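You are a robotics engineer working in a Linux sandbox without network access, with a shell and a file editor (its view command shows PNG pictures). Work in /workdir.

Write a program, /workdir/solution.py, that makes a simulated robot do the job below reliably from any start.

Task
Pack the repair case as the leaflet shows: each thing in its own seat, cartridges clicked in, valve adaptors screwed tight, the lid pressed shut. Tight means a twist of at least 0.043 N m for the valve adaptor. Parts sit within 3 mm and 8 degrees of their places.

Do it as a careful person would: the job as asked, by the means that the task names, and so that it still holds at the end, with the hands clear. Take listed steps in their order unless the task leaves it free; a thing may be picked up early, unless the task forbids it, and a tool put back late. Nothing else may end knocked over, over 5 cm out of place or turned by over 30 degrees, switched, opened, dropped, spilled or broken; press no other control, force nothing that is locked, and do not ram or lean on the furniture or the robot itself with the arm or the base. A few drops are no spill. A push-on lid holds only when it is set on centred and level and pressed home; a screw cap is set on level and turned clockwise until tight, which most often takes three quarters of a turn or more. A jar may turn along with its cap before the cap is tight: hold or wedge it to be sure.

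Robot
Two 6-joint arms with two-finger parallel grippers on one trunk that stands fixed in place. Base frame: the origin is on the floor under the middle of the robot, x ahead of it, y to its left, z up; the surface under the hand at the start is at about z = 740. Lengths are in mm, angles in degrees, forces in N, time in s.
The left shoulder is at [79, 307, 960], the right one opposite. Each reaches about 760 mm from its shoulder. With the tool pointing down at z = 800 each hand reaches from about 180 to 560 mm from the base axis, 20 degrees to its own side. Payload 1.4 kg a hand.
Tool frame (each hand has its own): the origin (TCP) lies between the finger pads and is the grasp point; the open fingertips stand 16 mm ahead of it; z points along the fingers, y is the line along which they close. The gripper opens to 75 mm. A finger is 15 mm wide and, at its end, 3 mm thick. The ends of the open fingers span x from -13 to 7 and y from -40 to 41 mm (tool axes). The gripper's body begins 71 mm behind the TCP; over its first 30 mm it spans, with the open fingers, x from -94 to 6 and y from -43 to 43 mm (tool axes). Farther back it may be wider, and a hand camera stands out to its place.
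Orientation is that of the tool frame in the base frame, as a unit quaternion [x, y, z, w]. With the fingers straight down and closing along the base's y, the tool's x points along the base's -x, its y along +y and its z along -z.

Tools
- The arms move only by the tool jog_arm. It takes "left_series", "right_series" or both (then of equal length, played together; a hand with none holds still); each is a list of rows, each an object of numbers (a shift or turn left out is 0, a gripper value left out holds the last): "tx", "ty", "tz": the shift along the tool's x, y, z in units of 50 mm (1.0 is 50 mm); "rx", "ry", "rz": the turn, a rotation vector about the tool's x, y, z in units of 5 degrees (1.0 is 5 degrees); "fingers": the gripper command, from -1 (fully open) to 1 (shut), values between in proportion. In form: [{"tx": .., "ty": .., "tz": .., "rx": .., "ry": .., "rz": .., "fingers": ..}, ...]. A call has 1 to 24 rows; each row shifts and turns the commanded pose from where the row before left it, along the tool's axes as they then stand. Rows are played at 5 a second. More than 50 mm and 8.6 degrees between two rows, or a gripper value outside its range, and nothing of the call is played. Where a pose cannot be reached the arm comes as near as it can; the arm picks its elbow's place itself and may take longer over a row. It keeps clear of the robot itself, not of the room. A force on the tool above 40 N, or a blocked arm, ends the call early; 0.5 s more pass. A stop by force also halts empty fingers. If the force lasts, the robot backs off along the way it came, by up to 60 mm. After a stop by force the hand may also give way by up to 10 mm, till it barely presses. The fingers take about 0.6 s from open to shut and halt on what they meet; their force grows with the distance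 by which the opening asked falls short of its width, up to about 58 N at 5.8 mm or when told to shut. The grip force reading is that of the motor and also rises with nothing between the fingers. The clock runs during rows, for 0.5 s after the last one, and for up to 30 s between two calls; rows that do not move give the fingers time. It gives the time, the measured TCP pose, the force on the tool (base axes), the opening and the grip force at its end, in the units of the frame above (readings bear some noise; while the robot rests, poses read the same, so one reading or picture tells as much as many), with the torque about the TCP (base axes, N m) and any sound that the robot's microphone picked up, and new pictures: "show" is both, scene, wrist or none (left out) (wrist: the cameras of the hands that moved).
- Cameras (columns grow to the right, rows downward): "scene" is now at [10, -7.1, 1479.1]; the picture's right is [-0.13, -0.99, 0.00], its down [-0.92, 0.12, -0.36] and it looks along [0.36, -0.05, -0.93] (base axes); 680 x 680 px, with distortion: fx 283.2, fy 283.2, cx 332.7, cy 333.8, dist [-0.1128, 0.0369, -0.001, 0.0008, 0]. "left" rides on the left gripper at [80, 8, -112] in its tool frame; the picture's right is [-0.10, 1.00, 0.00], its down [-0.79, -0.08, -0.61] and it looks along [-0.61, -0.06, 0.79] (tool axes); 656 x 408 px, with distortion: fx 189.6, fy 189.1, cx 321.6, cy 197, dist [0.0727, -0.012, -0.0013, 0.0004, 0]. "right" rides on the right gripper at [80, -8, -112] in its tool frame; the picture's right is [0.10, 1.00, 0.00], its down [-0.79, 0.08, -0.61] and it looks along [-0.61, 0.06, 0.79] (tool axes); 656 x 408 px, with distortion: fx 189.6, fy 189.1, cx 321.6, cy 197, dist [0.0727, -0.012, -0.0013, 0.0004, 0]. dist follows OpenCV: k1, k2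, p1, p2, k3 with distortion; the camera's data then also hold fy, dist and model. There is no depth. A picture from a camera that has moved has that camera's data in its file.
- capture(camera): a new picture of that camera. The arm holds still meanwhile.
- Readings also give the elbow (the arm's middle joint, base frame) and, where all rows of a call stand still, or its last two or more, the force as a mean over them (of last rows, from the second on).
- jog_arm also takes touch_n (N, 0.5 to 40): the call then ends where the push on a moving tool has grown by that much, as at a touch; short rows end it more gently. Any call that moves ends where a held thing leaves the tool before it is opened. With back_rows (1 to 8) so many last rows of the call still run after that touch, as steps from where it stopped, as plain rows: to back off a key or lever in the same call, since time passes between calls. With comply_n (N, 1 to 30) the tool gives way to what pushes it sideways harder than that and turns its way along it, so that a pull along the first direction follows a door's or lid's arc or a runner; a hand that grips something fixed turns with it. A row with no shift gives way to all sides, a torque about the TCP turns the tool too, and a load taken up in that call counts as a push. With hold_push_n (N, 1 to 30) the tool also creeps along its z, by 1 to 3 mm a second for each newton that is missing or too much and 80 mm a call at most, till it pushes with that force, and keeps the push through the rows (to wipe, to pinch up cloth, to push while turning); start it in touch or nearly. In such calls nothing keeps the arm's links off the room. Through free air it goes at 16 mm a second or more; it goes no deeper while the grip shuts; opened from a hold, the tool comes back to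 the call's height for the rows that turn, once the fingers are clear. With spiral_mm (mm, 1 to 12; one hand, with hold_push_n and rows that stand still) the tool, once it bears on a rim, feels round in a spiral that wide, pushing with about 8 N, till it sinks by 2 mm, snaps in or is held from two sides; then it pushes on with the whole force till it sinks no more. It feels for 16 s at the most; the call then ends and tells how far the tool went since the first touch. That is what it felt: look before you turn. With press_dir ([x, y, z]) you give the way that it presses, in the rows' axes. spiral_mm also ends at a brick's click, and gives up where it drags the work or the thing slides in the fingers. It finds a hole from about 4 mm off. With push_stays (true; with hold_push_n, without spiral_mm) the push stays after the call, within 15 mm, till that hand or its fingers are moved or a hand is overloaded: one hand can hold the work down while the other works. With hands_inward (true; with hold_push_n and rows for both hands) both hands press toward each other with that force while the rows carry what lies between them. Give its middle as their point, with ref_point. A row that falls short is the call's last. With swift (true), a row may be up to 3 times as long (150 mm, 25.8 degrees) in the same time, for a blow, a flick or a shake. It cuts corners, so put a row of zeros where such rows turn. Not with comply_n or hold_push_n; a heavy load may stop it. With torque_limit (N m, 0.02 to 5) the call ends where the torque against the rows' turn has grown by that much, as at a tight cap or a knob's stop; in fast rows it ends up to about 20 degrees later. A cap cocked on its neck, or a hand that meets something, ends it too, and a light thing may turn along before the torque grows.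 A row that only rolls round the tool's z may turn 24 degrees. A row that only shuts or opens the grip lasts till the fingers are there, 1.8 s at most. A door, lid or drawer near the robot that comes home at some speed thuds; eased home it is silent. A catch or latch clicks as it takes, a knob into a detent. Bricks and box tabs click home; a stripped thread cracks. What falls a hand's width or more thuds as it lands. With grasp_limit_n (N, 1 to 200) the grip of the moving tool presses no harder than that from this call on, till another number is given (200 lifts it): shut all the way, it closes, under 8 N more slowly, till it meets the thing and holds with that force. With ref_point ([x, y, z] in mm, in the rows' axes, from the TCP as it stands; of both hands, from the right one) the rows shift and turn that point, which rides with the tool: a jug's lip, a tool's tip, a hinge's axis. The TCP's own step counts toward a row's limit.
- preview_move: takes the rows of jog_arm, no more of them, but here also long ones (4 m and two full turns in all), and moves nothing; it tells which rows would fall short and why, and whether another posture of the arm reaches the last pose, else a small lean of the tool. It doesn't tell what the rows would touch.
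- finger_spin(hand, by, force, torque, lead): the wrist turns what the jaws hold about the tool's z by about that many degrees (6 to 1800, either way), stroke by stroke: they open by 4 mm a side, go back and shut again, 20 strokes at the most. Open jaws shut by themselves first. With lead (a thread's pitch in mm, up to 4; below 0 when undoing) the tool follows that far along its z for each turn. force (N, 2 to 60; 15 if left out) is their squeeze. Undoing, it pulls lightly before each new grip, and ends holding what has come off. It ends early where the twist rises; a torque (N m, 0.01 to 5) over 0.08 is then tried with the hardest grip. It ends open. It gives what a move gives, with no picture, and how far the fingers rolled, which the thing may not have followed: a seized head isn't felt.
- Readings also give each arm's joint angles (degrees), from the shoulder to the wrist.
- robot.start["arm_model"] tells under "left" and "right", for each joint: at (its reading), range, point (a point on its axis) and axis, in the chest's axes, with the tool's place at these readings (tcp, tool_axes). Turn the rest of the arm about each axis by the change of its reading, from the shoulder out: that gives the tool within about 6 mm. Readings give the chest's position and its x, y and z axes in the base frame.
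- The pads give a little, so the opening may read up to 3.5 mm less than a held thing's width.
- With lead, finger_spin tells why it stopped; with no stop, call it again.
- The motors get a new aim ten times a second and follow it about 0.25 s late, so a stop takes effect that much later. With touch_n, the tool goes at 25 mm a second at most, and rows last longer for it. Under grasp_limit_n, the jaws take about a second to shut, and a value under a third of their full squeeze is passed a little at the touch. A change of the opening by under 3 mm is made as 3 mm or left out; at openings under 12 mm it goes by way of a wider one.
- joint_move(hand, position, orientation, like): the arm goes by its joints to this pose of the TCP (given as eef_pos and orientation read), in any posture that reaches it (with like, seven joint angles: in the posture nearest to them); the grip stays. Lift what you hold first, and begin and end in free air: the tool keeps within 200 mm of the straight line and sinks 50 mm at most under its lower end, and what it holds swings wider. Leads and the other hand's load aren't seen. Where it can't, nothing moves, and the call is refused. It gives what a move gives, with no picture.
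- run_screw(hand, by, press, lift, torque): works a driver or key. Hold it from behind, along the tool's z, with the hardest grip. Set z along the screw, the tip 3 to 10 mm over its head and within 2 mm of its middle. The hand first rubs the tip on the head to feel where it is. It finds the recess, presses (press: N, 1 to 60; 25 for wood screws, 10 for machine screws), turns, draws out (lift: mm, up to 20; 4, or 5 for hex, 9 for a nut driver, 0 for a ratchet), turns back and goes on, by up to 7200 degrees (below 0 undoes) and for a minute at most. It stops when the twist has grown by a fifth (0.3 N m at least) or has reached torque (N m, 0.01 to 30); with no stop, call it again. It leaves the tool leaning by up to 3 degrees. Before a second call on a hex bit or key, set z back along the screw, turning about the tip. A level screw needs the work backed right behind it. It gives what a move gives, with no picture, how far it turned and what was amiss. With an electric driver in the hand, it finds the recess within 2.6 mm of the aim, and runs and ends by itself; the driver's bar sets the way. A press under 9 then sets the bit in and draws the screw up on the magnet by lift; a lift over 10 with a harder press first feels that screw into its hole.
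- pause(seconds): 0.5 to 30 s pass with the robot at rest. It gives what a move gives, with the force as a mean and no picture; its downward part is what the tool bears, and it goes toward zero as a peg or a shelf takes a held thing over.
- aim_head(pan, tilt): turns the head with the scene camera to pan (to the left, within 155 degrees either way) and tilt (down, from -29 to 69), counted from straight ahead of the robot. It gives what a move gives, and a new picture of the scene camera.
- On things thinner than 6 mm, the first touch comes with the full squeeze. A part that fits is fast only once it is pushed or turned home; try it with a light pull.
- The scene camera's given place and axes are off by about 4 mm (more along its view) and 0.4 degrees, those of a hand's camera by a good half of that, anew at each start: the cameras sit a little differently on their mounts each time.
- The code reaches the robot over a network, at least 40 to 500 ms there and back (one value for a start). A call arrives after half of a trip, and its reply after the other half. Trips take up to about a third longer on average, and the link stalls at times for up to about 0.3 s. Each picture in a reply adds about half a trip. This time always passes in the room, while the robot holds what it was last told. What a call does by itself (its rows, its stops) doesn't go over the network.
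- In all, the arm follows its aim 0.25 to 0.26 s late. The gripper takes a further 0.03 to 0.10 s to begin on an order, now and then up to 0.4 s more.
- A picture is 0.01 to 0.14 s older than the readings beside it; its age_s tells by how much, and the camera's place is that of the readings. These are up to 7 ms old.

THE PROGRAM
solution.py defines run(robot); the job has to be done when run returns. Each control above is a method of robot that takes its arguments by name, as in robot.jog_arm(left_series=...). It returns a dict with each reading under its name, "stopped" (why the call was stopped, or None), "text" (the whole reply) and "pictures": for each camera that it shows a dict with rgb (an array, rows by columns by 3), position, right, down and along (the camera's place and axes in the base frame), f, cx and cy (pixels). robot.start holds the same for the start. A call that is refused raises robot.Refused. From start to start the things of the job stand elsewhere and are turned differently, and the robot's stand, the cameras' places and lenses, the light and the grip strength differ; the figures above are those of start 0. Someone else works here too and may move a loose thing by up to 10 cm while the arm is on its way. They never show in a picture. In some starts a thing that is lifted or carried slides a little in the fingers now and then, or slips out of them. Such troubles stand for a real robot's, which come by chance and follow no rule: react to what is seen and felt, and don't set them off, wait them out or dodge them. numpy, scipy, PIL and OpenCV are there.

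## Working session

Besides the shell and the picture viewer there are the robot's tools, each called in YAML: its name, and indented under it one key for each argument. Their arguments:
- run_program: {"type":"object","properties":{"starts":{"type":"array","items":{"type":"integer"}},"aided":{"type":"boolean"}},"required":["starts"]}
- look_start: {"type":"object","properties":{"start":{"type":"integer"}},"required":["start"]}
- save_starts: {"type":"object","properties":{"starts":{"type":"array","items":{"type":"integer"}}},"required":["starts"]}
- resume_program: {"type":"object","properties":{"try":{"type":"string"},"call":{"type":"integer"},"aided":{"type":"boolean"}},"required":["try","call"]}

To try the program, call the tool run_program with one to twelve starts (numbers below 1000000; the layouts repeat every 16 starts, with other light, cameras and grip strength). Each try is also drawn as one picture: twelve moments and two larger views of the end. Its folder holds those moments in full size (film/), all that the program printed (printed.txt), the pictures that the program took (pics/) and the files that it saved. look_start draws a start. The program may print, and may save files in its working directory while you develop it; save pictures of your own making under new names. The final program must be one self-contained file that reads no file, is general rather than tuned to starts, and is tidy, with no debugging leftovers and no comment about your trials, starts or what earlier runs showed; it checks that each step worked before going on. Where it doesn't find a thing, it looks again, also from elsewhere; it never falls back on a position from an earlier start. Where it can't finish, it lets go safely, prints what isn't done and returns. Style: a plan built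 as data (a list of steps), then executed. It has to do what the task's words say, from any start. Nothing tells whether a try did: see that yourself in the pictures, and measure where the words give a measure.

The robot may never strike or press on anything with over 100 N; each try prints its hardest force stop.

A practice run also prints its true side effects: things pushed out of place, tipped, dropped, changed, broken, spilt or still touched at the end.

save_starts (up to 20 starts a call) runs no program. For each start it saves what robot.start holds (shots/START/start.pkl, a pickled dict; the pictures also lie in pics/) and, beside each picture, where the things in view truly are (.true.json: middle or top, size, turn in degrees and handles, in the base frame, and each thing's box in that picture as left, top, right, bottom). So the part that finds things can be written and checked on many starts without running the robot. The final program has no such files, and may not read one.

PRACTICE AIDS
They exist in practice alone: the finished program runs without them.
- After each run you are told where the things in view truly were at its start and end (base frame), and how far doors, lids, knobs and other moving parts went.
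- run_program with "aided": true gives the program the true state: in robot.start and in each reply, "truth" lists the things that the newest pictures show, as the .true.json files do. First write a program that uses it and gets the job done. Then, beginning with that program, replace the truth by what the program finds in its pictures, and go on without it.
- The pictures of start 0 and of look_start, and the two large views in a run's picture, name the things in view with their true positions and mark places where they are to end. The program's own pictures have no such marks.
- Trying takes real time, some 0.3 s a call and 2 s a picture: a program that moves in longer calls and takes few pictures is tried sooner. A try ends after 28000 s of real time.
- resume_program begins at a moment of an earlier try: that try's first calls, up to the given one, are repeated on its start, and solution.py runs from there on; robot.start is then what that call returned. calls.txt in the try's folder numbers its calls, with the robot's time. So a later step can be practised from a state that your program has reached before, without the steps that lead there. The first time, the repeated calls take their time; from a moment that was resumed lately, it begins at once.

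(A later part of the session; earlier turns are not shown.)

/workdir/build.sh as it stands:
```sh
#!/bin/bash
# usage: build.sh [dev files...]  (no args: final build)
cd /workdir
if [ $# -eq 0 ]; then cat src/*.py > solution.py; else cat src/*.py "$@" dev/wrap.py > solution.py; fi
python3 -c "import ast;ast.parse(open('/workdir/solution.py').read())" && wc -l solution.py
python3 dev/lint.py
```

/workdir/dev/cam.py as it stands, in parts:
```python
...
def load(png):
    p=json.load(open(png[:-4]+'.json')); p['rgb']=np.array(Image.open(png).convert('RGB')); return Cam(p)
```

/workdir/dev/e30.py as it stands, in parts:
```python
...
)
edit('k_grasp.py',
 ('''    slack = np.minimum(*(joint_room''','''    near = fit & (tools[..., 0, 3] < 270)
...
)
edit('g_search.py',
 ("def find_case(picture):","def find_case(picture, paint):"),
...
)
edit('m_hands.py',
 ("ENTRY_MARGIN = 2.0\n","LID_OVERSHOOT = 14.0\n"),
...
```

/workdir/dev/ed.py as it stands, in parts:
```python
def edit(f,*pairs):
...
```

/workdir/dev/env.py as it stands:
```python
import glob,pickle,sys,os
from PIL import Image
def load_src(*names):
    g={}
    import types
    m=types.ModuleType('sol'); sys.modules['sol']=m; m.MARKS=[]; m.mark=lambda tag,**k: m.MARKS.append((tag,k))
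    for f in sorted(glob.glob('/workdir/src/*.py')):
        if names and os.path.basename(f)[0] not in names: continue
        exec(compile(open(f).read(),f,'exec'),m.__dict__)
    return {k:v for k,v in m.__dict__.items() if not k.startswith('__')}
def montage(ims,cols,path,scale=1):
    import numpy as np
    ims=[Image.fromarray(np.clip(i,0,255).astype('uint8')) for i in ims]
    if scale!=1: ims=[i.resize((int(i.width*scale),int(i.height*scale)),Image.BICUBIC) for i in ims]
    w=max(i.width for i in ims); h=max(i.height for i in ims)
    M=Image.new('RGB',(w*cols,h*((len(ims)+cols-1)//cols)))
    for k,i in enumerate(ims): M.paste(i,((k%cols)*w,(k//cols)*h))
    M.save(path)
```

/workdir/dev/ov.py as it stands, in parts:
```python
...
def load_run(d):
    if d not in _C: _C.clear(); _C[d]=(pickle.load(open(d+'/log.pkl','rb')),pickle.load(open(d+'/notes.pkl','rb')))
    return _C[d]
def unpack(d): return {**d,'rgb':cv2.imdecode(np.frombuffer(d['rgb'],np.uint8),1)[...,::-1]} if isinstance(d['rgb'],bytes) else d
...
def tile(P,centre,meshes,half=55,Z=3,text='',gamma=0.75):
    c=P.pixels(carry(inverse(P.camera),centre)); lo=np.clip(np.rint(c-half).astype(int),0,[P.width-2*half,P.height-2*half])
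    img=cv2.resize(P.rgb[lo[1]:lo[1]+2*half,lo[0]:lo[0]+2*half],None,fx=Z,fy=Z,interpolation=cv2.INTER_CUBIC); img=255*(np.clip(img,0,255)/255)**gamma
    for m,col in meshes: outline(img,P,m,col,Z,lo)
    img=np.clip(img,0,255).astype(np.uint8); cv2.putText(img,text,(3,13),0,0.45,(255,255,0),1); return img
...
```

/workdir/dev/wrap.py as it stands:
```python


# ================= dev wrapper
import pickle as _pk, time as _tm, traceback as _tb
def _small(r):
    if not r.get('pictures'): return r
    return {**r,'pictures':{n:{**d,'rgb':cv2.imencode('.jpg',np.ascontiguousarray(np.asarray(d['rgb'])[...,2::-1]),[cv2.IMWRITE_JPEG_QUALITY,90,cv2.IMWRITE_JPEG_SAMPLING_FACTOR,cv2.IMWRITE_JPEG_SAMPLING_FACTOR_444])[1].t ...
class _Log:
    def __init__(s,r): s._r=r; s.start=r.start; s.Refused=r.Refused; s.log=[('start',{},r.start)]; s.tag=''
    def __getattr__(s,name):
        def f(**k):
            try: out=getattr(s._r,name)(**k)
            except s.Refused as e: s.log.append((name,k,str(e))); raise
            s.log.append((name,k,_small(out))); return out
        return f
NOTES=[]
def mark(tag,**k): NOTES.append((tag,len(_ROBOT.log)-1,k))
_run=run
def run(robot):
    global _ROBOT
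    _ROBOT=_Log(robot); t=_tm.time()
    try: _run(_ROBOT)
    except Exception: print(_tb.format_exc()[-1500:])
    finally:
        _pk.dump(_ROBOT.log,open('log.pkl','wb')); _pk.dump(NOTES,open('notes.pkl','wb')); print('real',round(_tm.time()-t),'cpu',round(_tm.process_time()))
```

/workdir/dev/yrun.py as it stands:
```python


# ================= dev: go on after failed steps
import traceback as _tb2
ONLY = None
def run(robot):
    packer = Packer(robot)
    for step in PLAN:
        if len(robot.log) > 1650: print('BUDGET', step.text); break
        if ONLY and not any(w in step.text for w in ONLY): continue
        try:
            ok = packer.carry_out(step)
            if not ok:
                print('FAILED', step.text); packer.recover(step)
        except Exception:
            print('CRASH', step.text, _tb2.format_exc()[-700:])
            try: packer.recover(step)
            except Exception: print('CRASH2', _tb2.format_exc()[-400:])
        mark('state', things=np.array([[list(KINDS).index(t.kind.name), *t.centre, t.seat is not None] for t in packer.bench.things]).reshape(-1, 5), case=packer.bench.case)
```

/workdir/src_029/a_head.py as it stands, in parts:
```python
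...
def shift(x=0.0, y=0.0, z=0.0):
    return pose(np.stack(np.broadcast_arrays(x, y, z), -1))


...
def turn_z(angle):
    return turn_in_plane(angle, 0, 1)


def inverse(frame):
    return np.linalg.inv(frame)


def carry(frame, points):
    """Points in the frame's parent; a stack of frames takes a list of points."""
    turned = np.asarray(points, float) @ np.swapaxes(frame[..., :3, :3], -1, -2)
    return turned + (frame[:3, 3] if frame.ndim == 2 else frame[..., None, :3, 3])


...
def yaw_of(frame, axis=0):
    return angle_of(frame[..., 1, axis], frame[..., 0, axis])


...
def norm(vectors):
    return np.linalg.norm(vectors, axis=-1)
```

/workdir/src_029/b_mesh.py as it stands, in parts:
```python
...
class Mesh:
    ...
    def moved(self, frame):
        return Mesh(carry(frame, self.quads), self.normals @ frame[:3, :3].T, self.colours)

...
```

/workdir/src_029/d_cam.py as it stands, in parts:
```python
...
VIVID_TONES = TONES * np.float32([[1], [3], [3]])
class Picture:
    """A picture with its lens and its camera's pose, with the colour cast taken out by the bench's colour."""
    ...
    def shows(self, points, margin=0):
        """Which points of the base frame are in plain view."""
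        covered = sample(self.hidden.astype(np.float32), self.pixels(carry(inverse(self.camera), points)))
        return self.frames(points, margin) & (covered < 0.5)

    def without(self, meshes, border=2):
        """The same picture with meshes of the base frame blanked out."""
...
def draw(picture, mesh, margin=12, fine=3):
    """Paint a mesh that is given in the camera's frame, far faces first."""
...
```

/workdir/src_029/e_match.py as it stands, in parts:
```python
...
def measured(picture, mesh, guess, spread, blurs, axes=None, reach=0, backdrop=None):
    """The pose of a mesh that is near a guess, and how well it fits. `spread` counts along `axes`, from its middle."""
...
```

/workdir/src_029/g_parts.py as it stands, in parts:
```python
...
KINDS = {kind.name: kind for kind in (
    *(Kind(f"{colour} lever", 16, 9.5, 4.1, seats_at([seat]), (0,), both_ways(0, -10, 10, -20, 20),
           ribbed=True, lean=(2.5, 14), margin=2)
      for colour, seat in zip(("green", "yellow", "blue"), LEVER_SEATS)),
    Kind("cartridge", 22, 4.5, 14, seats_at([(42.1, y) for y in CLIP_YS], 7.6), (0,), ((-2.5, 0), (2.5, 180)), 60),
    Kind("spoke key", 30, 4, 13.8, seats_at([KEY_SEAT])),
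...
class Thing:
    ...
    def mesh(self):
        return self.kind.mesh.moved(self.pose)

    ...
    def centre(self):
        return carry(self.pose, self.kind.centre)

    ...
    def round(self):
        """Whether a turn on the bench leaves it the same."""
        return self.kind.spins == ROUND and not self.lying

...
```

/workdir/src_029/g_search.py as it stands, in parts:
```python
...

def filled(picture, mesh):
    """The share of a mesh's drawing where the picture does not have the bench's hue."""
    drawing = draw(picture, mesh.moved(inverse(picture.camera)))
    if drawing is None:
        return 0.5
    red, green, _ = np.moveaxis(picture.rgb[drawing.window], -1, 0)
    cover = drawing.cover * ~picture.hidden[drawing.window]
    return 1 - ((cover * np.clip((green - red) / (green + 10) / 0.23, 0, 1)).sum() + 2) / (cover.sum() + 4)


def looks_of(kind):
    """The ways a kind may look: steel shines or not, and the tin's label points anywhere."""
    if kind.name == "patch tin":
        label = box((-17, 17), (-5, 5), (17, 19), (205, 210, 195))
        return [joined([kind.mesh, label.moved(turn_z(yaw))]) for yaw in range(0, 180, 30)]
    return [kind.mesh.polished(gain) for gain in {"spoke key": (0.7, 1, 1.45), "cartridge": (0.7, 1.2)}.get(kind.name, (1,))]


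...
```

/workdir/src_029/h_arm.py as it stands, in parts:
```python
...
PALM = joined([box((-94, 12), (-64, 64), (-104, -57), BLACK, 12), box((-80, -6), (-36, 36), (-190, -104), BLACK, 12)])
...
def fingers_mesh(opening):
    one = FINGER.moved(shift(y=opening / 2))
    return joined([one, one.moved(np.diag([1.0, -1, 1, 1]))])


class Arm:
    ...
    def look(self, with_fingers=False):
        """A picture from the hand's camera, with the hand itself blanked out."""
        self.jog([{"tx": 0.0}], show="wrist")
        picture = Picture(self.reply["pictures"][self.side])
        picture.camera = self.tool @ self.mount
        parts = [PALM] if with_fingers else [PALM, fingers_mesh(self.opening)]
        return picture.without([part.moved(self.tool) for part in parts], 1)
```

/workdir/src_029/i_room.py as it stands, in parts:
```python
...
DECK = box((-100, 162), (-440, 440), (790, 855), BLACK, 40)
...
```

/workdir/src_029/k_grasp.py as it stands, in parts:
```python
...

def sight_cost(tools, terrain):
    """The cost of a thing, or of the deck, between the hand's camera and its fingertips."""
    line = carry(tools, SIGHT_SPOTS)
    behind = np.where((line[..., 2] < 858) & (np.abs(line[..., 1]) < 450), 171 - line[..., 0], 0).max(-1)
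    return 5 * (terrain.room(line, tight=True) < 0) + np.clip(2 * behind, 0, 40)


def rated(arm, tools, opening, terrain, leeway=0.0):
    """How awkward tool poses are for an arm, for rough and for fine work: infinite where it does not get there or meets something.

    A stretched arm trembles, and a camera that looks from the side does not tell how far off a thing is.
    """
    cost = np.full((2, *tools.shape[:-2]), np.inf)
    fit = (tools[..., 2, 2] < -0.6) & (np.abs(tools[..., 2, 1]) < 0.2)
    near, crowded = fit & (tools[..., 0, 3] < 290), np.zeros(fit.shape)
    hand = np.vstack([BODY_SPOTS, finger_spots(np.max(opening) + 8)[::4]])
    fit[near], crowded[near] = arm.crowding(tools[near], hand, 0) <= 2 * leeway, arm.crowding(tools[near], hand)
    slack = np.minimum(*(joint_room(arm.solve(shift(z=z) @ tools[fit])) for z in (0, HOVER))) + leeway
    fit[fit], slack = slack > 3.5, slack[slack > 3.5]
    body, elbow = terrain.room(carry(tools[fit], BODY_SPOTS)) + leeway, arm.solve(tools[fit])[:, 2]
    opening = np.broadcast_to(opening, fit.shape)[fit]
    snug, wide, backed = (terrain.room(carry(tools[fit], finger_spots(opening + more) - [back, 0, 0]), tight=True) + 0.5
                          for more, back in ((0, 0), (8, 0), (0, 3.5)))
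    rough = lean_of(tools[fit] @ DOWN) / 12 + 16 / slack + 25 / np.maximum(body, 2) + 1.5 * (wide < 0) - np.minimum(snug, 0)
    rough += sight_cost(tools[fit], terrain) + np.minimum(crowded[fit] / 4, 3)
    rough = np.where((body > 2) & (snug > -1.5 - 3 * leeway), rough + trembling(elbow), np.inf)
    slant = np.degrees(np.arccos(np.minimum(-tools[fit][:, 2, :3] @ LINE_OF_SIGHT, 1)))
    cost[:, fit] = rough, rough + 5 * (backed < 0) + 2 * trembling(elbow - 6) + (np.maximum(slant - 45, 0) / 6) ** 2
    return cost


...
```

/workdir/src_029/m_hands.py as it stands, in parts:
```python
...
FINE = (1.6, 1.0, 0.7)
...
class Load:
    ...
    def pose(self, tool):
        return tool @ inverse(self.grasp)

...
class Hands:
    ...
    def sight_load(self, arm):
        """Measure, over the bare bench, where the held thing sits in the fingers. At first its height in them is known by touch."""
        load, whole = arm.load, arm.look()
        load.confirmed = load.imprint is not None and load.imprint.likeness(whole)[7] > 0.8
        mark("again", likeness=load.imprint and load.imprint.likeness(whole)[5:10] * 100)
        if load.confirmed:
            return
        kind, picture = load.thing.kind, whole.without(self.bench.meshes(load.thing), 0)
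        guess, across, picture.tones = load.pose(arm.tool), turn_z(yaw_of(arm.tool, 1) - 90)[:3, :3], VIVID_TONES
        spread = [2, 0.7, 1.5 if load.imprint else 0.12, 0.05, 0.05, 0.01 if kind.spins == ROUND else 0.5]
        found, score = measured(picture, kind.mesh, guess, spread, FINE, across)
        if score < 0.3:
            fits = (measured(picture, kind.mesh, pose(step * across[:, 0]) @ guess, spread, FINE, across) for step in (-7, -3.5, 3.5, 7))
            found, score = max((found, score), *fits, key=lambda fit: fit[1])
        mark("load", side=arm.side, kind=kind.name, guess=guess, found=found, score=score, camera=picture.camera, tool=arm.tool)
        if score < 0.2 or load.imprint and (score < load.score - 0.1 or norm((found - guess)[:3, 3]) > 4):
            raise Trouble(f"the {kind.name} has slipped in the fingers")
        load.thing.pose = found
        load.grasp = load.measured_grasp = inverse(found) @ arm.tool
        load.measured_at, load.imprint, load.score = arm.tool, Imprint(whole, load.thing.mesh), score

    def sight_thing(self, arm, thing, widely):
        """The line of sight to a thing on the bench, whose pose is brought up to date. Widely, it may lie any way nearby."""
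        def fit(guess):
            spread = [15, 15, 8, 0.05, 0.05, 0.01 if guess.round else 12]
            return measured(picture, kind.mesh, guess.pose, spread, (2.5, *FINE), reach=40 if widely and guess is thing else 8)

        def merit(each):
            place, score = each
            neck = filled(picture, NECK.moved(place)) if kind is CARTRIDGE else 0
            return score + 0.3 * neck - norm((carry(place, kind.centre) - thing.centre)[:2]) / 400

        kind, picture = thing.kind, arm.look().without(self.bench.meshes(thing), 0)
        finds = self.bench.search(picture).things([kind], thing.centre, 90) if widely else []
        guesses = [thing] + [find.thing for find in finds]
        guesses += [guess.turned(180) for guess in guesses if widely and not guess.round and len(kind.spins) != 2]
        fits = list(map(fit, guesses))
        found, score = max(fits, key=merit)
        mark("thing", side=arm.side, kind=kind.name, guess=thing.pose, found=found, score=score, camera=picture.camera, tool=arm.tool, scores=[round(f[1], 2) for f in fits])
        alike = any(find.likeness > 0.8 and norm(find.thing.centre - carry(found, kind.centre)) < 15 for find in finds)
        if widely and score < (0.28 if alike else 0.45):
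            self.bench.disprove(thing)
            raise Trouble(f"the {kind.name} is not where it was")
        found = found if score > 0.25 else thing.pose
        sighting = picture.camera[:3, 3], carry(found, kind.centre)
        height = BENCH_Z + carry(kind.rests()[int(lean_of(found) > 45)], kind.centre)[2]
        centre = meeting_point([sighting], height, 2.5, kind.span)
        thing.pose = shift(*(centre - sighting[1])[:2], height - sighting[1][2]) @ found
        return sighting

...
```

```bash
cd /workdir/dev; cat ov.py | head -30; cat > fl.py <<'E'
from ov import *
import glob,os
data=[]
for d in sorted(glob.glob('../runs/02[789]*')):
    log,notes=load_run(d)
    for t,i,k in notes:
        if t in('load','thing'):
            for j in range(i,-1,-1):
                if k['side'] in log[j][2].get('pictures',{}): break
            data.append((t,d[-2:],i,k,log[j][2]['pictures'][k['side']],log[j][2][k['side']+'_width']))
pickle.dump(data,open('/tmp/fl.pkl','wb'))
print(len(data))
E
python3 fl.py
cat > fl2.py <<'E'
from ov import *
data=pickle.load(open('/tmp/fl.pkl','rb'))
def teal(rgb): return np.clip((rgb[...,1]-rgb[...,0])/(rgb[...,1]+10)/0.23,0,1)
def filled2(picture,mesh):
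    d=draw(picture,mesh.moved(inverse(picture.camera)))
    if d is None: return .5
    cover=d.cover*~picture.hidden[d.window]
    return 1-((cover*np.maximum(teal(picture.rgb[d.window])-teal(d.colour/np.maximum(d.cover[...,None],.01)),0)).sum()+2)/(cover.sum()+4)
R={}
for t,run,i,k,pic,op in data:
    P=Picture(unpack(pic)); P.camera=k['camera']; K=KINDS[k['kind']]; tool=k['tool']
    Q=P.without([m.moved(tool) for m in (PALM,fingers_mesh(op))],1)
    f=filled2(Q,K.mesh.moved(k['found']))
    hid=[not P.without([DECK.moved(shift(s))]).shows(carry(k['guess'],K.centre)[None])[0] for s in (0,5)] if t=='thing' and k['guess'][0,3]<260 else [False]*2
    R.setdefault((t,k['kind'][-7:]),[]).append(f)
    if (f<.72 and t=='load') or any(hid): print(t,run,i,k['kind'],round(k['score'],2),round(f,2),hid,(k['found']-k['guess'])[:3,3].round(1))
for n,r in sorted(R.items()): print(n,len(r),np.percentile(r,[0,10,50]).round(2))
E
python3 fl2.py
```

```text
from env import *
import numpy as np, cv2
np.set_printoptions(linewidth=220,suppress=True,precision=1)
globals().update(load_src())
_C={}
def load_run(d):
    if d not in _C: _C.clear(); _C[d]=(pickle.load(open(d+'/log.pkl','rb')),pickle.load(open(d+'/notes.pkl','rb')))
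    return _C[d]
def unpack(d): return {**d,'rgb':cv2.imdecode(np.frombuffer(d['rgb'],np.uint8),1)[...,::-1]} if isinstance(d['rgb'],bytes) else d
def pic_at(log,i,side):
    for j in range(i,-1,-1):
        r=log[j][2]
        if isinstance(r,dict) and side in r.get('pictures',{}): return Picture(unpack(r['pictures'][side])),r
def outline(img,P,mesh,col,Z,lo):
    Q=object.__new__(Picture); vars(Q).update(vars(P)); Q.matrix=P.matrix.copy(); Q.matrix[:2]*=Z; Q.matrix[:2,2]+=(Z-1)/2-np.array(lo)*Z; Q.height,Q.width=img.shape[:2]
    d=draw(Q,mesh.moved(inverse(P.camera)),2,1)
    if d is None: return
    g=(d.colour.sum(2)/3+200*d.cover).astype(np.float32); e=(np.abs(cv2.Sobel(g,-1,1,0,ksize=1))+np.abs(cv2.Sobel(g,-1,0,1,ksize=1)))>22
    e=e&(d.cover>0.5)
    img[d.window][e]=0.4*img[d.window][e]+0.6*np.array(col)
def tile(P,centre,meshes,half=55,Z=3,text='',gamma=0.75):
    c=P.pixels(carry(inverse(P.camera),centre)); lo=np.clip(np.rint(c-half).astype(int),0,[P.width-2*half,P.height-2*half])
    img=cv2.resize(P.rgb[lo[1]:lo[1]+2*half,lo[0]:lo[0]+2*half],None,fx=Z,fy=Z,interpolation=cv2.INTER_CUBIC); img=255*(np.clip(img,0,255)/255)**gamma
    for m,col in meshes: outline(img,P,m,col,Z,lo)
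    img=np.clip(img,0,255).astype(np.uint8); cv2.putText(img,text,(3,13),0,0.45,(255,255,0),1); return img
def tiles(d,ids,case=False,half=55,Z=3,raw=False):
    log,notes=load_run(d); out=[]
    for t,i,k in notes:
        if i in ids and 'camera' in k:
            P,r=pic_at(log,i,k['side']); P.camera=k['camera']; K=KINDS[k['kind']]
988
thing 23 977 chalk 0.29 0.98 [True, True] [ 15.  -28.5  -3.6]
thing 23 1022 chalk 0.94 0.98 [False, True] [ 0.8 -3.9 -5.4]
thing 23 1026 chalk 0.32 0.99 [True, True] [ 5.3 -0.6  6.3]
load 23 1033 chalk -0.04 0.7 [False, False] [-0.7 -0.3  0. ]
thing 23 1144 chalk 0.31 0.13 [True, True] [ 32.  -15.2   8.9]
thing 42 374 rim tape 0.69 0.93 [False, True] [ 0.8 -4.7 -0.3]
thing 42 378 rim tape 0.07 1.0 [False, True] [ 11.4  -0.3 -10.6]
thing 42 436 brake pad 0.72 1.0 [False, True] [ 0.7 -0.7 -2.6]
load 39 783 lamp cell 0.76 0.69 [False, False] [-0.1  0.6 -0. ]
thing 39 864 chalk 0.53 0.98 [True, True] [12.5  1.2 -7.1]
load 39 874 chalk 0.47 0.51 [False, False] [-0.   0.1  0. ]
load 39 888 chalk 0.68 0.32 [False, False] [2.5 0.5 0.3]
load 39 901 chalk 0.44 0.62 [False, False] [-2.3 -0.6 -0.1]
('load', 'adaptor') 25 [0.9 0.9 1. ]
('load', 'ake pad') 31 [0.8 0.9 0.9]
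('load', 'chalk') 14 [0.3 0.5 0.9]
('load', 'e lever') 12 [1. 1. 1.]
('load', 'im tape') 12 [0.8 0.9 0.9]
('load', 'lid') 11 [0.8 0.8 0.9]
('load', 'lue pot') 10 [1. 1. 1.]
('load', 'mp cell') 24 [0.7 0.8 0.8]
('load', 'n lever') 12 [1. 1. 1.]
('load', 'oke key') 12 [0.7 0.8 0.8]
('load', 'or head') 13 [0.9 0.9 0.9]
('load', 'rtridge') 27 [0.8 0.9 0.9]
('load', 'tch tin') 11 [0.9 0.9 0.9]
('load', 'w lever') 12 [1. 1. 1.]
('thing', 'adaptor') 111 [0.9 1.  1. ]
('thing', 'ake pad') 70 [0.3 0.9 1. ]
('thing', 'chalk') 44 [0.1 0.9 1. ]
('thing', 'e lever') 34 [1. 1. 1.]
('thing', 'im tape') 34 [0.9 0.9 0.9]
('thing', 'lid') 35 [0.6 0.7 0.9]
('thing', 'lue pot') 31 [1. 1. 1.]
('thing', 'mp cell') 111 [0.7 0.7 0.8]
('thing', 'n lever') 51 [1. 1. 1.]
('thing', 'oke key') 39 [0.6 0.8 0.8]
('thing', 'or head') 34 [0.9 0.9 0.9]
('thing', 'rtridge') 94 [0.8 0.9 0.9]
('thing', 'tch tin') 35 [0.8 0.9 0.9]
('thing', 'w lever') 39 [1. 1. 1.]
```

```bash
cd /workdir/dev; python3 - <<'E'
from ed import edit
edit('g_search.py',(('def filled(','def looks_of'),'''def filled(picture, mesh):
    """The share of a mesh's drawing where the picture does not have the bench's hue in place of the mesh's own."""
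    def teal(rgb):
        return np.clip((rgb[..., 1] - rgb[..., 0]) / (rgb[..., 1] + 10) / 0.23, 0, 1)

    drawing = draw(picture, mesh.moved(inverse(picture.camera)))
    if drawing is None:
        return 0.5
    cover = drawing.cover * ~picture.hidden[drawing.window]
    bare = np.maximum(teal(picture.rgb[drawing.window]) - teal(drawing.colour), 0)
    return 1 - ((cover * bare).sum() + 2) / (cover.sum() + 4)


'''))
edit('m_hands.py',
('''        load, whole = arm.load, arm.look()
        load.confirmed''','''        def fit(step):
            place, score = measured(picture, kind.mesh, pose(step * across[:, 0]) @ guess, spread, FINE, across)
            return place, score * min(filled(picture, kind.mesh.moved(place)) / 0.72, 1) ** 3

        load, whole = arm.load, arm.look()
        load.confirmed'''),
(('''        found, score = measured(picture, kind.mesh, guess, spread, FINE, across)
        if score < 0.3:''','''        mark("load"'''),'''        found, score = fit(0)
        if score < 0.35:
            found, score = max((found, score), *map(fit, (-10.5, -7, -3.5, 3.5, 7, 10.5)), key=lambda each: each[1])
'''),
('''            return score + 0.3 * neck - norm((carry(place, kind.centre) - thing.centre)[:2]) / 400''',
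'''            same_way = place[:3, 2] @ thing.pose[:3, 2]
            return score + 0.3 * neck + 0.02 * same_way - norm((carry(place, kind.centre) - thing.centre)[:2]) / 400'''),
('''        found = found if score > 0.25 else thing.pose
''','''        behind_deck = not widely and not picture.without([DECK.moved(shift(4))]).shows(thing.centre[None])[0]
        found = found if score > 0.25 and not behind_deck else thing.pose
'''))
edit('k_grasp.py',
('''    rough += sight_cost(tools[fit], terrain) + np.minimum(crowded[fit] / 4, 3)
''','''    things, deck = sight_costs(tools[fit], terrain)
    rough += things + deck + np.minimum(crowded[fit] / 4, 3)
'''),
('''rough + 5 * (backed < 0) + 2 *''','''rough + deck + 5 * (backed < 0) + 2 *'''),
('def sight_cost(tools','def sight_costs(tools'),
('"""The cost of a thing, or of the deck, between','"""The costs of a thing and of the deck between'),
('< 0) + np.clip(2 * behind, 0, 40)','< 0), np.clip(2 * behind, 0, 40)'))
E
grep -n "sight_cost" ../src/*.py
cat > fl3.py <<'E'
from ov import *
data=pickle.load(open('/tmp/fl.pkl','rb'))
T=[]
for t,run,i,k,pic,op in data:
    if t!='load' or k['kind'] not in('chalk','lamp cell'): continue
    P=Picture(unpack(pic)); P.camera=k['camera']; K=KINDS[k['kind']]; tool=k['tool']
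    Q=P.without([m.moved(tool) for m in (PALM,fingers_mesh(op))],1); Q.tones=VIVID_TONES;across=turn_z(yaw_of(tool,1)-90)[:3,:3]
    def fit(step):
        p,s=measured(Q,K.mesh,pose(step*across[:,0])@k['guess'],[2,.7,.12,.05,.05,.01],FINE,across)
        return p,s*min(filled(Q,K.mesh.moved(p))/.72,1)**3
    f,s=fit(0); s0=s
    if s<.35:
        f,s=max((f,s),*map(fit,(-10.5,-7,-3.5,3.5,7,10.5)),key=lambda e:e[1])
        print(run,i,k['kind'],round(k['score'],2),round(s0,2),round(s,2),across.T@(f-k['guess'])[:3,3])
        T.append(tile(P,carry(f,K.centre),[(K.mesh.moved(f),(255,0,0))],text=f'{run} {i} {s:.2f}'))
montage(T,4,'../v/ov.png')
E
python3 fl3.py
```

```text
../src/k_grasp.py:42:def sight_costs(tools, terrain):
../src/k_grasp.py:66:    things, deck = sight_costs(tools[fit], terrain)
../src/k_reach.py:101:        cost[fit] += sight_cost(tools[fit], terrain) + arm.crowding(tools[fit], finger_spots(opening)[::5])
23 1033 chalk -0.04 -0.09 0.74 [-6.7  0.4 -0. ]
39 874 chalk 0.47 0.13 0.69 [-9.   0.2 -0. ]
39 888 chalk 0.68 0.06 0.8 [-13.1  -0.1  -0. ]
39 901 chalk 0.44 0.29 0.6 [-8.7 -0.5 -0. ]
```

View /workdir/v/ov.png

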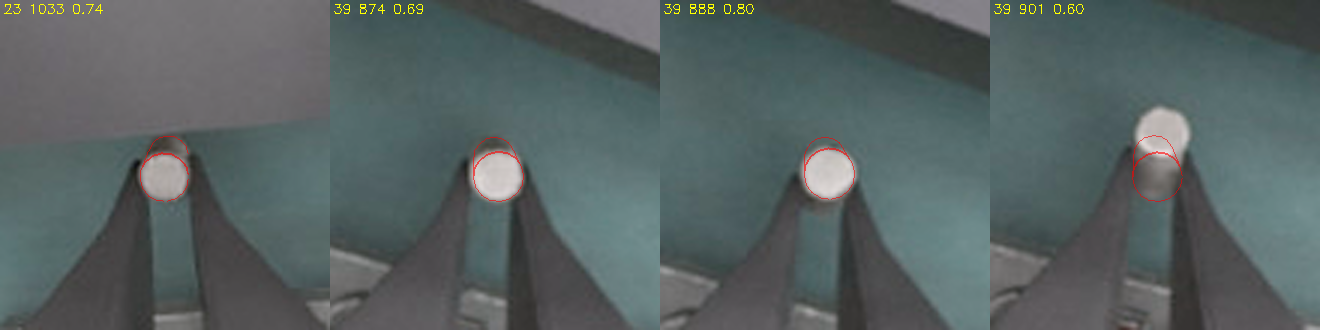

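```bash
cd /workdir/dev; python3 - <<'E'
from ed import edit
edit('k_reach.py',('sight_cost(tools[fit], terrain)','sum(sight_costs(tools[fit], terrain))'))
E
cat ../src/k_reach.py; cat t7.py; timeout 500 python3 t7.py
```

```text
# ---------------------------------------------------------------- bringing things within reach

CASE_SPOTS = spots_on(CASE_SHELL.only(CASE_SHELL.normals[:, 2] > 0.5), 16) - [0, 0, 8]
RIM_SPOTS = CASE_SPOTS[(np.abs(CASE_SPOTS[:, :2]) > np.subtract(CASE_HALF, 8)).any(1)]


def reaches(points):
    """How far points are from each arm's base."""
    return np.array([norm(points[..., :2] - arm_base(side)[:2]) for side in SIGNS])


def place_for_case(bench):
    """Where the case serves the arms best, counting what it takes to drag it there."""
    here = np.append(bench.case[:2, 3], yaw_of(bench.case))
    steps = np.vstack([np.zeros(3), np.mgrid[260:600:15, -360:361:15, -24:25:12].reshape(3, -1).T - here * [1, 1, 0]])
    x, y, yaw = np.moveaxis(here + np.linspace(0.2, 1, 5)[:, None, None] * steps, -1, 0)
    ways = shift(x, y, BENCH_Z) @ turn_z(yaw)
    sound = cv2.erode(np.uint8(bench.firm & (bench.fixtures == 0)), disc(6))
    cost = np.where(on_map(sound, carry(ways[-1], RIM_SPOTS)).all(1), 5 + norm(steps * [1, 1, 2.5]) / 50, np.inf)
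    cost[(on_map(bench.fixtures, carry(ways, RIM_SPOTS[::3])) > 0).any((0, 2))] = np.inf
    for thing in bench.loose():
        inside = np.abs(carry(inverse(ways), spots_on(thing.bulk, 60))[..., :2]) < np.add(CASE_HALF, 20)
        cost += inside.all(3).any((0, 2)) * (40 if thing.kind is LID else 4.5)
    cost[0] = 0
    for kind in KINDS.values():
        for thing, seat in zip(bench.loose(kind), kind.seats[::-1]):
            places = carry(ways[-1], seat[None, :3, 3])[:, 0]
            easy, leeway = {ADAPTOR: (450, 14), LID: (480, 35)}.get(kind, (450, 35))
            seating = (np.maximum(reaches(places) - easy, 0) / leeway) ** 2 + (np.maximum(245 - places[:, 0], 0) / 12) ** 2
            cost += (seating + np.minimum((np.maximum(reaches(thing.centre) - 470, 0) / 60) ** 2, RELAY_COST)[:, None]).min(0)
    return ways[-1, cost.argmin()]


def wall_grasps():
    """Tool poses in the case's frame that pinch its wall."""
    x, y = np.subtract(CASE_HALF, WALL_THICK / 2)
    places = [shift(along, side * y) for side in (-1, 1) for along in range(-120, 121, 20)]
    places += [shift(side * x, along) @ turn_z(90) for side in (-1, 1) for along in range(-60, 61, 20)]
    tools = np.array([place @ turn_z(side) @ turn_y(tilt) @ DOWN @ pose(-PINCH)
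                      for place in places for side in (0, 180) for tilt in range(-40, 41, 10)])
    return shift(z=FLOOR + 1.5 - carry(tools, FINGER_SPOTS)[..., 2].min(-1)) @ tools


def plan_drag(arms, bench, goal):
    """An arm, a grasp of the case's wall, and how far toward a goal they get the case."""
    grasps, terrain, bare = wall_grasps(), bench.terrain(), Terrain(bench.fixtures, [])
    for end in (between(bench.case, goal, share) for share in (1, 0.6, 0.3)):
        costs = np.array([rated(arm, bench.case @ grasps, 13, terrain)[0]
                          + sum(rated(arm, between(bench.case, end, share) @ grasps, 4, bare)[0] for share in (0.5, 1)) / 2
                          for arm in arms])
        if np.isfinite(costs).any():
            which, grasp = np.unravel_index(costs.argmin(), costs.shape)
            return arms[which], grasps[grasp], end
    raise Trouble("no hand can take hold of the case")


@dataclass
class Pull:
    """The fingers' opening, a fingertip, the tool's pose with it on a thing, and the way that it then draws the thing."""
    cost: float
    arm: Arm
    opening: float
    tip: np.ndarray
    tool: np.ndarray
    way: np.ndarray

    def sweep(self, thing):
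        """Points that the hand and the thing pass through."""
        points = np.vstack([carry(self.tool, BODY_SPOTS), carry(self.tool, finger_spots(self.opening)[::3]), spots_on(thing.bulk, 12)])
        return (points + np.linspace(0, 1, 8)[:, None, None] * self.way).reshape(-1, 3)


def fingertip_holds(thing, outward):
    """An opening, and tool poses that rest the lower fingertip on a thing, each with that tip and the way it draws best."""
    size, opening = thing.kind.size, FULL_OPENING
    places = carry(thing.pose, np.unique(np.mgrid[-1:2, -1:2, :1].reshape(3, -1).T * 0.26 * size * (size > 90), axis=0) + thing.kind.middle)
    places[:, 2] = BENCH_Z + on_map(Terrain(np.zeros(MAP_SHAPE, np.uint8), [thing.bulk]).tight, places)
    number, heading, tilt, roll = np.array(list(itertools.product(range(len(places)), range(-180, 180, 12), range(8, 77, 4), (-90, 90)))).T
    turns = turn_z(outward + heading) @ turn_y(-tilt) @ DOWN @ turn_z(roll)
    tips = np.column_stack([0 * roll, -np.sign(turns[:, 2, 1]) * (opening / 2 + 2.8), np.interp(tilt, [8, 50], [15, 11])])
    return opening, pose(places[number]) @ turns @ pose(-tips), tips, (places[number] - thing.centre)[:, :2] / 12


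def handle_hooks(lid):
    """The same for both fingertips hooked over the lid's handle."""
    side, skew, tilt = np.array(list(itertools.product((-90, 90), range(-30, 31, 10), range(0, 53, 4)))).T
    behind, tips = lid.pose @ turn_z(side), np.tile([-1.0, 0, 15], (len(side), 1))
    tools = behind @ shift(17 + tilt / 2.5, 0, LID_TOP + 2) @ turn_z(skew) @ turn_y(-tilt) @ DOWN @ pose(-tips)
    return 40.0, tools, tips, -60 * behind[:, :2, 0]


def plan_pull(arm, bench, thing, clearing_cost):
    """The best way for an arm to draw a thing toward its easy reach with its fingertips, or None. What rolls is drawn lengthwise."""
    def awkward(way):
        end = thing.centre + way
        return max(norm((end - base)[:2]) - 450, 0) / 12 + max(260 - end[0], 0) / 6 + max(30 - on_map(room, spots + way).min(), 0) / 3

    def strains(tools):
        cost = np.where(terrain.room(carry(tools, finger_spots(opening)[::5]), True) > 0, strain(arm, tools, terrain), np.inf)
        fit = np.isfinite(cost)
        cost[fit] += sum(sight_costs(tools[fit], terrain)) + arm.crowding(tools[fit], finger_spots(opening)[::5])
        return cost

    base, spots, terrain = arm_base(arm.side), spots_on(thing.bulk, 12), bench.terrain(*bench.loose())
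    room = cv2.distanceTransform(np.uint8((terrain.tight == 0) & bench.firm), cv2.DIST_L2, 3)
    opening, tools, tips, leads = handle_hooks(thing) if thing.kind is LID else fingertip_holds(thing, angle_of(*(thing.centre - base)[1::-1]))
    cost, pulls, rolls = strains(tools), [], thing.lying or thing.kind is CARTRIDGE
    for angle, length in itertools.product(range(0, 360, 15), (50, 90, 130)):
        way = turn_z(yaw_of(thing.pose, 2 * thing.lying) + angle)[:3, 0] * length
        if awkward(way) < awkward(np.zeros(3)) - 2 and on_map(room, spots + np.multiply.outer([0.6, 1], way)[:, None]).all():
            total = cost + norm(leads) - leads @ way[:2] / length + awkward(way) + rolls * length * abs(math.sin(math.radians(angle)))
            total[np.isfinite(total)] += strains(pose(way) @ tools[np.isfinite(total)]) / 2
            pull = Pull(total.min(), arm, opening, tips[total.argmin()], tools[total.argmin()], way)
            pull.cost += sum(clearing_cost for other in bench.in_the_way(pull.sweep(thing)) if other is not thing)
            pulls.append(pull)
    return min((pull for pull in pulls if np.isfinite(pull.cost)), key=lambda pull: pull.cost, default=None)


def strain(arm, tools, terrain):
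    """How awkward tool poses are, at any lean."""
    joints = arm.solve(tools)
    slack, cost = joint_room(joints), np.full(tools.shape[:-2], np.inf)
    fit = slack > 3
    body = terrain.room(carry(tools[fit], BODY_SPOTS))
    cost[fit] = np.where(body > 4, lean_of(tools[fit] @ DOWN) / 15 + 16 / slack[fit] + 25 / np.maximum(body, 4), np.inf)
    return cost + trembling(joints[..., 2])


def stroke_steps(arm, tools, terrain):
    """For vertical tool poses all round, at growing headings, how many clockwise steps the arm can take from each."""
    fit = np.isfinite(rated(arm, tools, ADAPTOR.width + 9, terrain, 2.5)[0]) & (arm.solve(tools)[:, 2] > 32)
    fit &= joint_room(arm.solve(tools)) > 5
    return np.cumprod([np.roll(fit, step) for step in range(len(tools))], axis=0).sum(0) - 1


from dry import *
P,H,B=setup(7)
print([(t.kind.name,t.centre.round().tolist()) for t in B.things if t.centre[0]<260])
B.things=[t for t in B.things if t.kind.name in('chalk','glue pot')]
for name,y in(('chalk',9),('glue pot',391)):
  for x in (165,170,175,183,192):
    t=B.loose(KINDS[name])[0]; t.pose=shift(x,y,740)
    m=P.plan(t,B.case@t.kind.seats[0])
    print(name,x,m and (m.arm.side,round(m.cost,1),m.leave is None,round(lean_of(m.take@DOWN)),round(yaw_of(m.take)),(m.take@m.arm.mount)[:3,3],m.arm.solve(m.take)))
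[('brake pad', [238.0, 510.0, 748.0]), ('brake pad', [220.0, 298.0, 748.0]), ('cartridge', [190.0, -481.0, 751.0]), ('cartridge', [209.0, -265.0, 751.0]), ('glue pot', [177.0, 391.0, 756.0]), ('lamp cell', [178.0, 480.0, 755.0]), ('chalk', [175.0, 9.0, 755.0])]
chalk 165 ('right', np.float64(44.6), False, 30, 180, array([155.,  -0., 905.]), array([53., 50., 96., 53., 66., 49.]))
chalk 170 ('right', np.float64(33.4), False, 30, 180, array([160.,  -0., 905.]), array([53., 50., 95., 54., 67., 49.]))
chalk 175 ('right', np.float64(23.0), False, 30, 165, array([163.,   3., 905.]), array([ 50.,  45., 105.,  43.,  63.,  61.]))
chalk 183 ('right', np.float64(16.1), False, 30, 165, array([171.,   3., 905.]), array([ 49.,  46., 103.,  45.,  63.,  60.]))
chalk 192 ('right', np.float64(13.4), True, 23, 165, array([162.,   8., 903.]), array([ 50.,  43., 105.,  42.,  70.,  63.]))
glue pot 165 ('left', np.float64(28.0), False, 37, 180, array([174., 399., 905.]), array([-20.,  41., 127.,  48., 102., -16.]))
glue pot 170 ('left', np.float64(18.5), False, 37, 180, array([179., 399., 905.]), array([-20.,  42., 125.,  49., 102., -16.]))
glue pot 175 ('left', np.float64(18.5), False, 37, 165, array([186., 397., 905.]), array([-12.,  40., 128.,  45., 106., -22.]))
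glue pot 183 ('left', np.float64(15.9), False, 30, 165, array([175., 402., 905.]), array([-14.,  34., 132.,  40., 104., -25.]))
glue pot 192 ('left', np.float64(13.6), True, 23, -165, array([162., 392., 902.]), array([-27.,  31., 130.,  40.,  94., -11.]))
```

```bash
cd /workdir; cat src/h_arm.py
```

```text
# ---------------------------------------------------------------- the arms

FINGER = loft([(z, back, front, 0.3, thick) for z, back, front, thick in (
    (15, -5.3, 2, 1.1), (12.5, -7.2, 6.8, 2), (3.9, -15.2, 5.5, 4.8), (-9, -24, 5, 7.2),
    (-26, -35, 6, 12.8), (-46, -50, 6, 21.6), (-59, -59, 7, 24))], (50, 50, 50), 8).moved(shift(z=1))
PALM = joined([box((-94, 12), (-64, 64), (-104, -57), BLACK, 12), box((-80, -6), (-36, 36), (-190, -104), BLACK, 12)])
FULL_OPENING = 75.0
PINCH = np.array([-1.0, 0.0, 7.5])
LINE_OF_SIGHT = np.array([-0.56, 0, 0.83])
SHOULDER, ROLL = 1, 5
SHOULDER_ALONE = np.eye(6)[SHOULDER]
TRAIL = {1: np.array([0.5, 1.4, 0.7, 0.85, 0.85, 0.83]), -1: np.array([0.5, 2.1, 1.08, 0.98, 0.8, 0.83])}
TRAIL_GROWTH = {1: 0.9, -1: 2.4}
ROW_GRAIN = np.array([0.1, 0.1, 0.1, 0.01, 0.01, 0.01])
FIRM_PUSH = 7.0
AIM_LEAD = 14.0
STEADY_ELBOW = 50.0
KICK_GAIN = np.array([1.5, 1.5, 1.5, 2.7, 2.8, 2.6])
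USUAL_PLAY = np.array([0.25, 0.0, 0.0, 0.2, 0.2, 0.1])
STIFFNESS = np.array([80.0, 80.0, 80.0, 10.0, 10.0, 10.0])


def fingers_mesh(opening):
    one = FINGER.moved(shift(y=opening / 2))
    return joined([one, one.moved(np.diag([1.0, -1, 1, 1]))])


class Arm:
    """One arm. `joints` are its true angles as far as they are known; `motors` are the readings it was told to reach."""

    def __init__(self, robot, side):
        self.robot, self.side = robot, side
        self.offsets, self.slack, self.play = np.zeros(6), np.zeros(6), USUAL_PLAY
        self.chest, self.frame, self.local_frames = np.eye(4), np.eye(4), []
        self.load, self.parked = None, False
        self.readings = read_joints(side, robot.start)
        self.lose_step()
        self.mount = inverse(tool_pose(side, self.readings)) @ Picture(robot.start["pictures"][side]).camera
        self.note(robot.start)

    @property
    def joints(self):
        return self.readings + self.slack + self.offsets

    @property
    def tool(self):
        return self.tool_at(self.joints)

    @property
    def tip_height(self):
        return lowest(self.tool, finger_spots(self.opening))

    def tool_at(self, joints):
        return self.frame @ tool_pose(self.side, joints)

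    def solve(self, tools, least_elbow=0.0):
        return joints_for(self.side, inverse(self.frame) @ tools, least_elbow)

    def crowding(self, tools, spots, margin=AIM_LEAD):
        """How far tool poses have to move ahead for the robot, going by its own readings, to hold some spots clear of its deck."""
        x, y, z = np.moveaxis(carry(tool_pose(self.side, self.solve(tools) - self.offsets), spots), -1, 0)
        return np.where((np.abs(z - 826) < 35 + margin / 2) & (np.abs(y) < 450 + margin), 170 + margin - x, 0).max(-1, initial=0)

    def upward(self, tool, heights):
        """The tool at growing heights over a pose, on a way that bends round the deck."""
        tools = shift(z=heights) @ tool
        return shift(np.maximum.accumulate(self.crowding(tools, finger_spots(self.opening)))) @ tools

    def correct(self, change):
        """Take in that the hand, hereabouts, truly is elsewhere by a change of pose."""
        self.frame = change @ self.frame
        self.local_frames.insert(0, (self.tool[:2, 3], self.frame))

    def deepen(self, depth):
        """Take in that the camera truly sits lower over the fingertips, along its line of sight to them."""
        self.mount = pose(depth * LINE_OF_SIGHT / LINE_OF_SIGHT[2]) @ self.mount

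    def recall_frame(self, place):
        """Use the correction that was last made near a place, if there is one."""
        self.frame = next((frame for spot, frame in self.local_frames if norm(spot - place[:2]) < 110), self.chest)

    def note(self, reply):
        readings = read_joints(self.side, reply)
        self.slack = np.clip(self.slack + self.readings - readings, -self.play / 2, self.play / 2)
        self.readings, self.opening, self.reply = readings, reply[self.side + "_width"], reply
        if self.load and any(sound in str(reply.get("heard")) for sound in ("snap", "click")):
            self.load.thing.seat = self.load.catch
        return reply

    def call(self, control, **arguments):
        try:
            return self.note(getattr(self.robot, control)(**arguments))
        except self.robot.Refused as refusal:
            raise Trouble(f"the robot refused {control}: {refusal}") from refusal

    def lose_step(self):
        self.motors, self.aim, self.in_step = self.readings, tool_pose(self.side, self.readings), False

    def regain_step(self):
        """Give the motors a known aim again. The hand has to be in free air."""
        if not self.in_step:
            angles = np.clip(self.readings, JOINT_RANGE[0] + 1, JOINT_RANGE[1] - 1)
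            aim = tool_pose(self.side, angles)
            self.call("joint_move", hand=self.side, position=aim[:3, 3].tolist(), like=np.insert(angles, 2, 0).tolist(),
                      orientation=Rotation.from_matrix(aim[:3, :3]).as_quat().tolist())
            self.motors, self.aim, self.in_step = angles, aim, True

    def jog(self, rows, **options):
        reply = self.call("jog_arm", **{self.side + "_series": rows}, **options)
        if reply["stopped"] or any(words in reply["text"] for words in ("out of reach", "would meet")):
            self.lose_step()
            return False
        return True

    def send(self, aims, moving=True, **options):
        """Take the aim of the moving joints through true angles, one set a row. Tells whether all were played.

        The aim also bears the weight of what is held. The robot rounds each row, so the rows are rounded here.
        """
        aims = np.where(moving, np.clip(np.asarray(aims) - self.offsets, *JOINT_RANGE), self.motors)
        self.motors, rows = aims[-1], []
        if self.load:
            aims = aims + [self.bend(angles + self.offsets, self.load.foot, [0, 0, self.load.thing.kind.weight]) for angles in aims]
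        for target in tool_pose(self.side, aims):
            whole = to_six(inverse(self.aim) @ target)
            for left in range(math.ceil(max(norm(whole[:3]) / 48, norm(whole[3:]) / 8.3, 0.1)), 0, -1):
                step = np.rint(to_six(inverse(self.aim) @ target) / left / ROW_GRAIN) * ROW_GRAIN
                rows.append(dict(zip(("tx", "ty", "tz", "rx", "ry", "rz"), (step / [50, 50, 50, 5, 5, 5]).tolist())))
                self.aim = self.aim @ from_six(step)
        return all(self.jog(rows[first:first + 24], **options) for first in range(0, len(rows), 24))

    def relax(self):
        """Stop pushing down on whatever is touched."""
        rest = self.joints - self.slack
        self.send([rest - 0.55 * self.friction(rest, -np.ones(6)) * SHOULDER_ALONE] * 2 + [rest])

    def friction(self, joints, ways):
        """How far the aim has to run ahead of joints that move the given ways. The shoulder's friction grows with the reach."""
        reach = norm((tool_pose(self.side, joints) @ [-44, 0, -120, 1])[..., :2] - arm_base(self.side)[:2]) / 440 - 1
        return np.where(ways > 0, *(TRAIL[way] + np.multiply.outer(reach, TRAIL_GROWTH[way] * SHOULDER_ALONE) for way in (1, -1)))

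    def bend(self, joints, point, force):
        """How far the aim has to lie beyond the joints for a point of the tool to push with a force, in the base frame's axes."""
        return leverage(self.side, joints, point)[:3].T @ force * np.degrees(1) ** 2 / 1000 / STIFFNESS

    def follow(self, path, firmly=False, bearing=None, **options):
        """Move the joints along a path with the aim ahead by their friction, then let the aim rest on its end.

        On the way it may bear on something, with a point and a force. Firmly, the shoulder ends with a push on what is in the way.
        """
        path = np.asarray(path)
        steps = np.diff(np.vstack([self.joints, path]), axis=0)
        ways = np.sign(steps) * (np.abs(steps) > 0.004)
        ends = path + ways * self.play / 2
        aims = ends + ways * self.friction(path, ways) + (np.array([self.bend(joints, *bearing) for joints in path]) if bearing else 0)
        push = SHOULDER_ALONE * self.bend(path[-1], PINCH, [0, 0, -FIRM_PUSH])
        last = aims[-1] + np.outer([0.5, 1, 1, 1] if firmly else [0, 0], push)
        return self.send([*aims, *last, ends[-1]], ways.any(0) | bool(bearing) | (firmly * SHOULDER_ALONE > 0), **options)

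    def glide(self, goal, pace=4.0, **options):
        """Move the tool straight to a pose, by about `pace` mm a row."""
        start = self.tool
        whole = to_six(inverse(start) @ goal)
        count = max(5, math.ceil(max(norm(whole[:3]), 4 * norm(whole[3:])) / pace))
        shares = np.linspace(0, 1, count + 1)[1:]
        return self.follow(self.solve(np.array([between(start, goal, share * (1.6 - 0.6 * share)) for share in shares])), **options)

    def lift(self, height, pace=4.0):
        """Raise the tool, drawing it in where the arm would else be stretched so far that it trembles."""
        joints = self.solve(self.upward(self.tool, [height])[0], min(self.joints[2] + height / 4, STEADY_ELBOW))
        return self.glide(self.tool_at(joints), pace)

    def nudge(self, change, extra):
        """Turn some joints by a little, each with a short kick that frees it from its friction. Tells which have stuck."""
        ways, before = np.sign(change), self.readings
        wanted = np.abs(change + self.slack + ways * self.play / 2)
        kick = self.friction(before, ways) + 0.2 + extra + np.minimum(KICK_GAIN * wanted, wanted + 1.6)
        self.send(before + self.offsets + ways * [kick, wanted], ways != 0)
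        return ways * (self.readings - before) < 0.3 * wanted * np.abs(ways)

    def change_to(self, point, goal, yaw=None):
        """The turns of the shoulder and the wrist that bring a point of the tool to a place, and the tool to a heading."""
        change, count = np.zeros(6), 3 if yaw is None else 4
        used, wanted = [SHOULDER, 3, 4, ROLL][:count], [0, 1, 2, 5][:count]
        for _ in range(3):
            tool = self.tool_at(self.joints + change)
            miss = np.append(goal - carry(tool, point), wrapped((yaw or 0) - yaw_of(tool, 1)))[:count]
            slope = leverage(self.side, self.joints + change, point)[np.ix_(wanted, used)]
            change[used] += np.linalg.solve(slope.T @ slope + 0.02 * np.eye(count), slope.T @ miss)
        return change

    def trim(self, point, goal, yaw=None, aside=0.4, high=np.inf, tries=6):
        """Set the wrist so that the shoulder alone would take a point of the tool to a place; the shoulder
        follows if the point is farther than `high` from it. Returns how far aside it was aimed at first."""
        levers, misses, extra = norm(leverage(self.side, self.joints, point)[:3].T), [], np.zeros(6)
        margins = np.array([np.inf, high / levers[SHOULDER], np.inf, aside / levers[3], aside / levers[4], 0.25 * aside + 0.1])
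        for _ in range(tries):
            change = self.change_to(point, goal, yaw)
            misses.append(norm((change * np.maximum(levers, 1))[3:]))
            change = np.clip(change, -3, 3) * (np.abs(change) > margins)
            if not (change.any() and self.in_step):
                break
            extra = np.where(self.nudge(change, extra), extra + 0.25, extra / 2)
        return misses[0]

    def sink(self, point, gap, depth=0.0, firmly=False):
        """Lower a point of the tool by `gap` with the shoulder alone, then straight on by `depth`."""
        slope = leverage(self.side, self.joints, point)
        first, second = SHOULDER_ALONE * -gap / slope[2, SHOULDER], np.zeros(6)
        second[[SHOULDER, 3, 4]] = np.linalg.solve(slope[:3, [SHOULDER, 3, 4]], [0, 0, -depth])
        second *= np.abs(second) > 0.15
        shares = np.linspace(0, 1, 5)[1:, None]
        return self.follow(self.joints + np.vstack([first * shares] + [first + second * shares] * bool(depth)), firmly)

    def wrist_turns(self, joints, point, way):
        """The turns of the wrist alone that move a point of the tool sideways, and how far it rises with them."""
        slope = leverage(self.side, joints, point)[:, 3:]
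        turns = np.linalg.solve(slope[[0, 1, 5]], [*way[:2], 0])
        return np.array([0, 0, 0, *turns]), slope[2] @ turns

    def shove(self, point, way):
        """Move a point of the tool sideways with the wrist alone, which gives way to what it meets."""
        return self.follow(self.joints + np.outer(np.linspace(0.2, 1, 5), self.wrist_turns(self.joints, point, way)[0]))

    def raised(self, tool, gap):
        """The pose from which the shoulder alone lowers the tool by `gap`, to the given pose."""
        joints = self.solve(tool)
        return self.tool_at(joints + SHOULDER_ALONE * gap / leverage(self.side, joints)[2, SHOULDER])

    def touch_down(self, point, gap):
        """Lower a point of the tool till the hand rests on something, about `gap` below. Tells whether it does."""
        for stroke in (max(gap, 1), 1, 1):
            before = carry(self.tool, point)[2]
            self.sink(point, stroke, firmly=True)
            if before - carry(self.tool, point)[2] < stroke + 4:
                self.relax()
                return self.in_step
        return False

    def press(self, point, force, rows=4):
        """Push down with a point of the tool and let off again."""
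        bend = self.bend(self.joints, point, [0, 0, -force])
        self.send(self.joints - self.slack + np.outer(np.minimum(np.arange(1, rows + 3) / rows, 1), bend))
        if self.in_step:
            start = self.joints - self.slack
            self.send([start + bend / 2, start, start])

    def open_to(self, opening):
        if abs(opening - self.opening) > 2:
            self.jog([{"fingers": float(np.clip(1 - 2 * opening / FULL_OPENING, -1, 1))}])

    def shut(self, force):
        self.jog([{"fingers": 1.0}] + [{"tx": 0.0}] * 3, grasp_limit_n=force)

    def look(self, with_fingers=False):
        """A picture from the hand's camera, with the hand itself blanked out."""
        self.jog([{"tx": 0.0}], show="wrist")
        picture = Picture(self.reply["pictures"][self.side])
        picture.camera = self.tool @ self.mount
        parts = [PALM] if with_fingers else [PALM, fingers_mesh(self.opening)]
        return picture.without([part.moved(self.tool) for part in parts], 1)
```

```bash
cd /workdir; ./build.sh dev/yrun.py
```

```text
2673 solution.py
attr? self ground 922
attr? self level 992
attr? self ground 921
attr? self level 946
```

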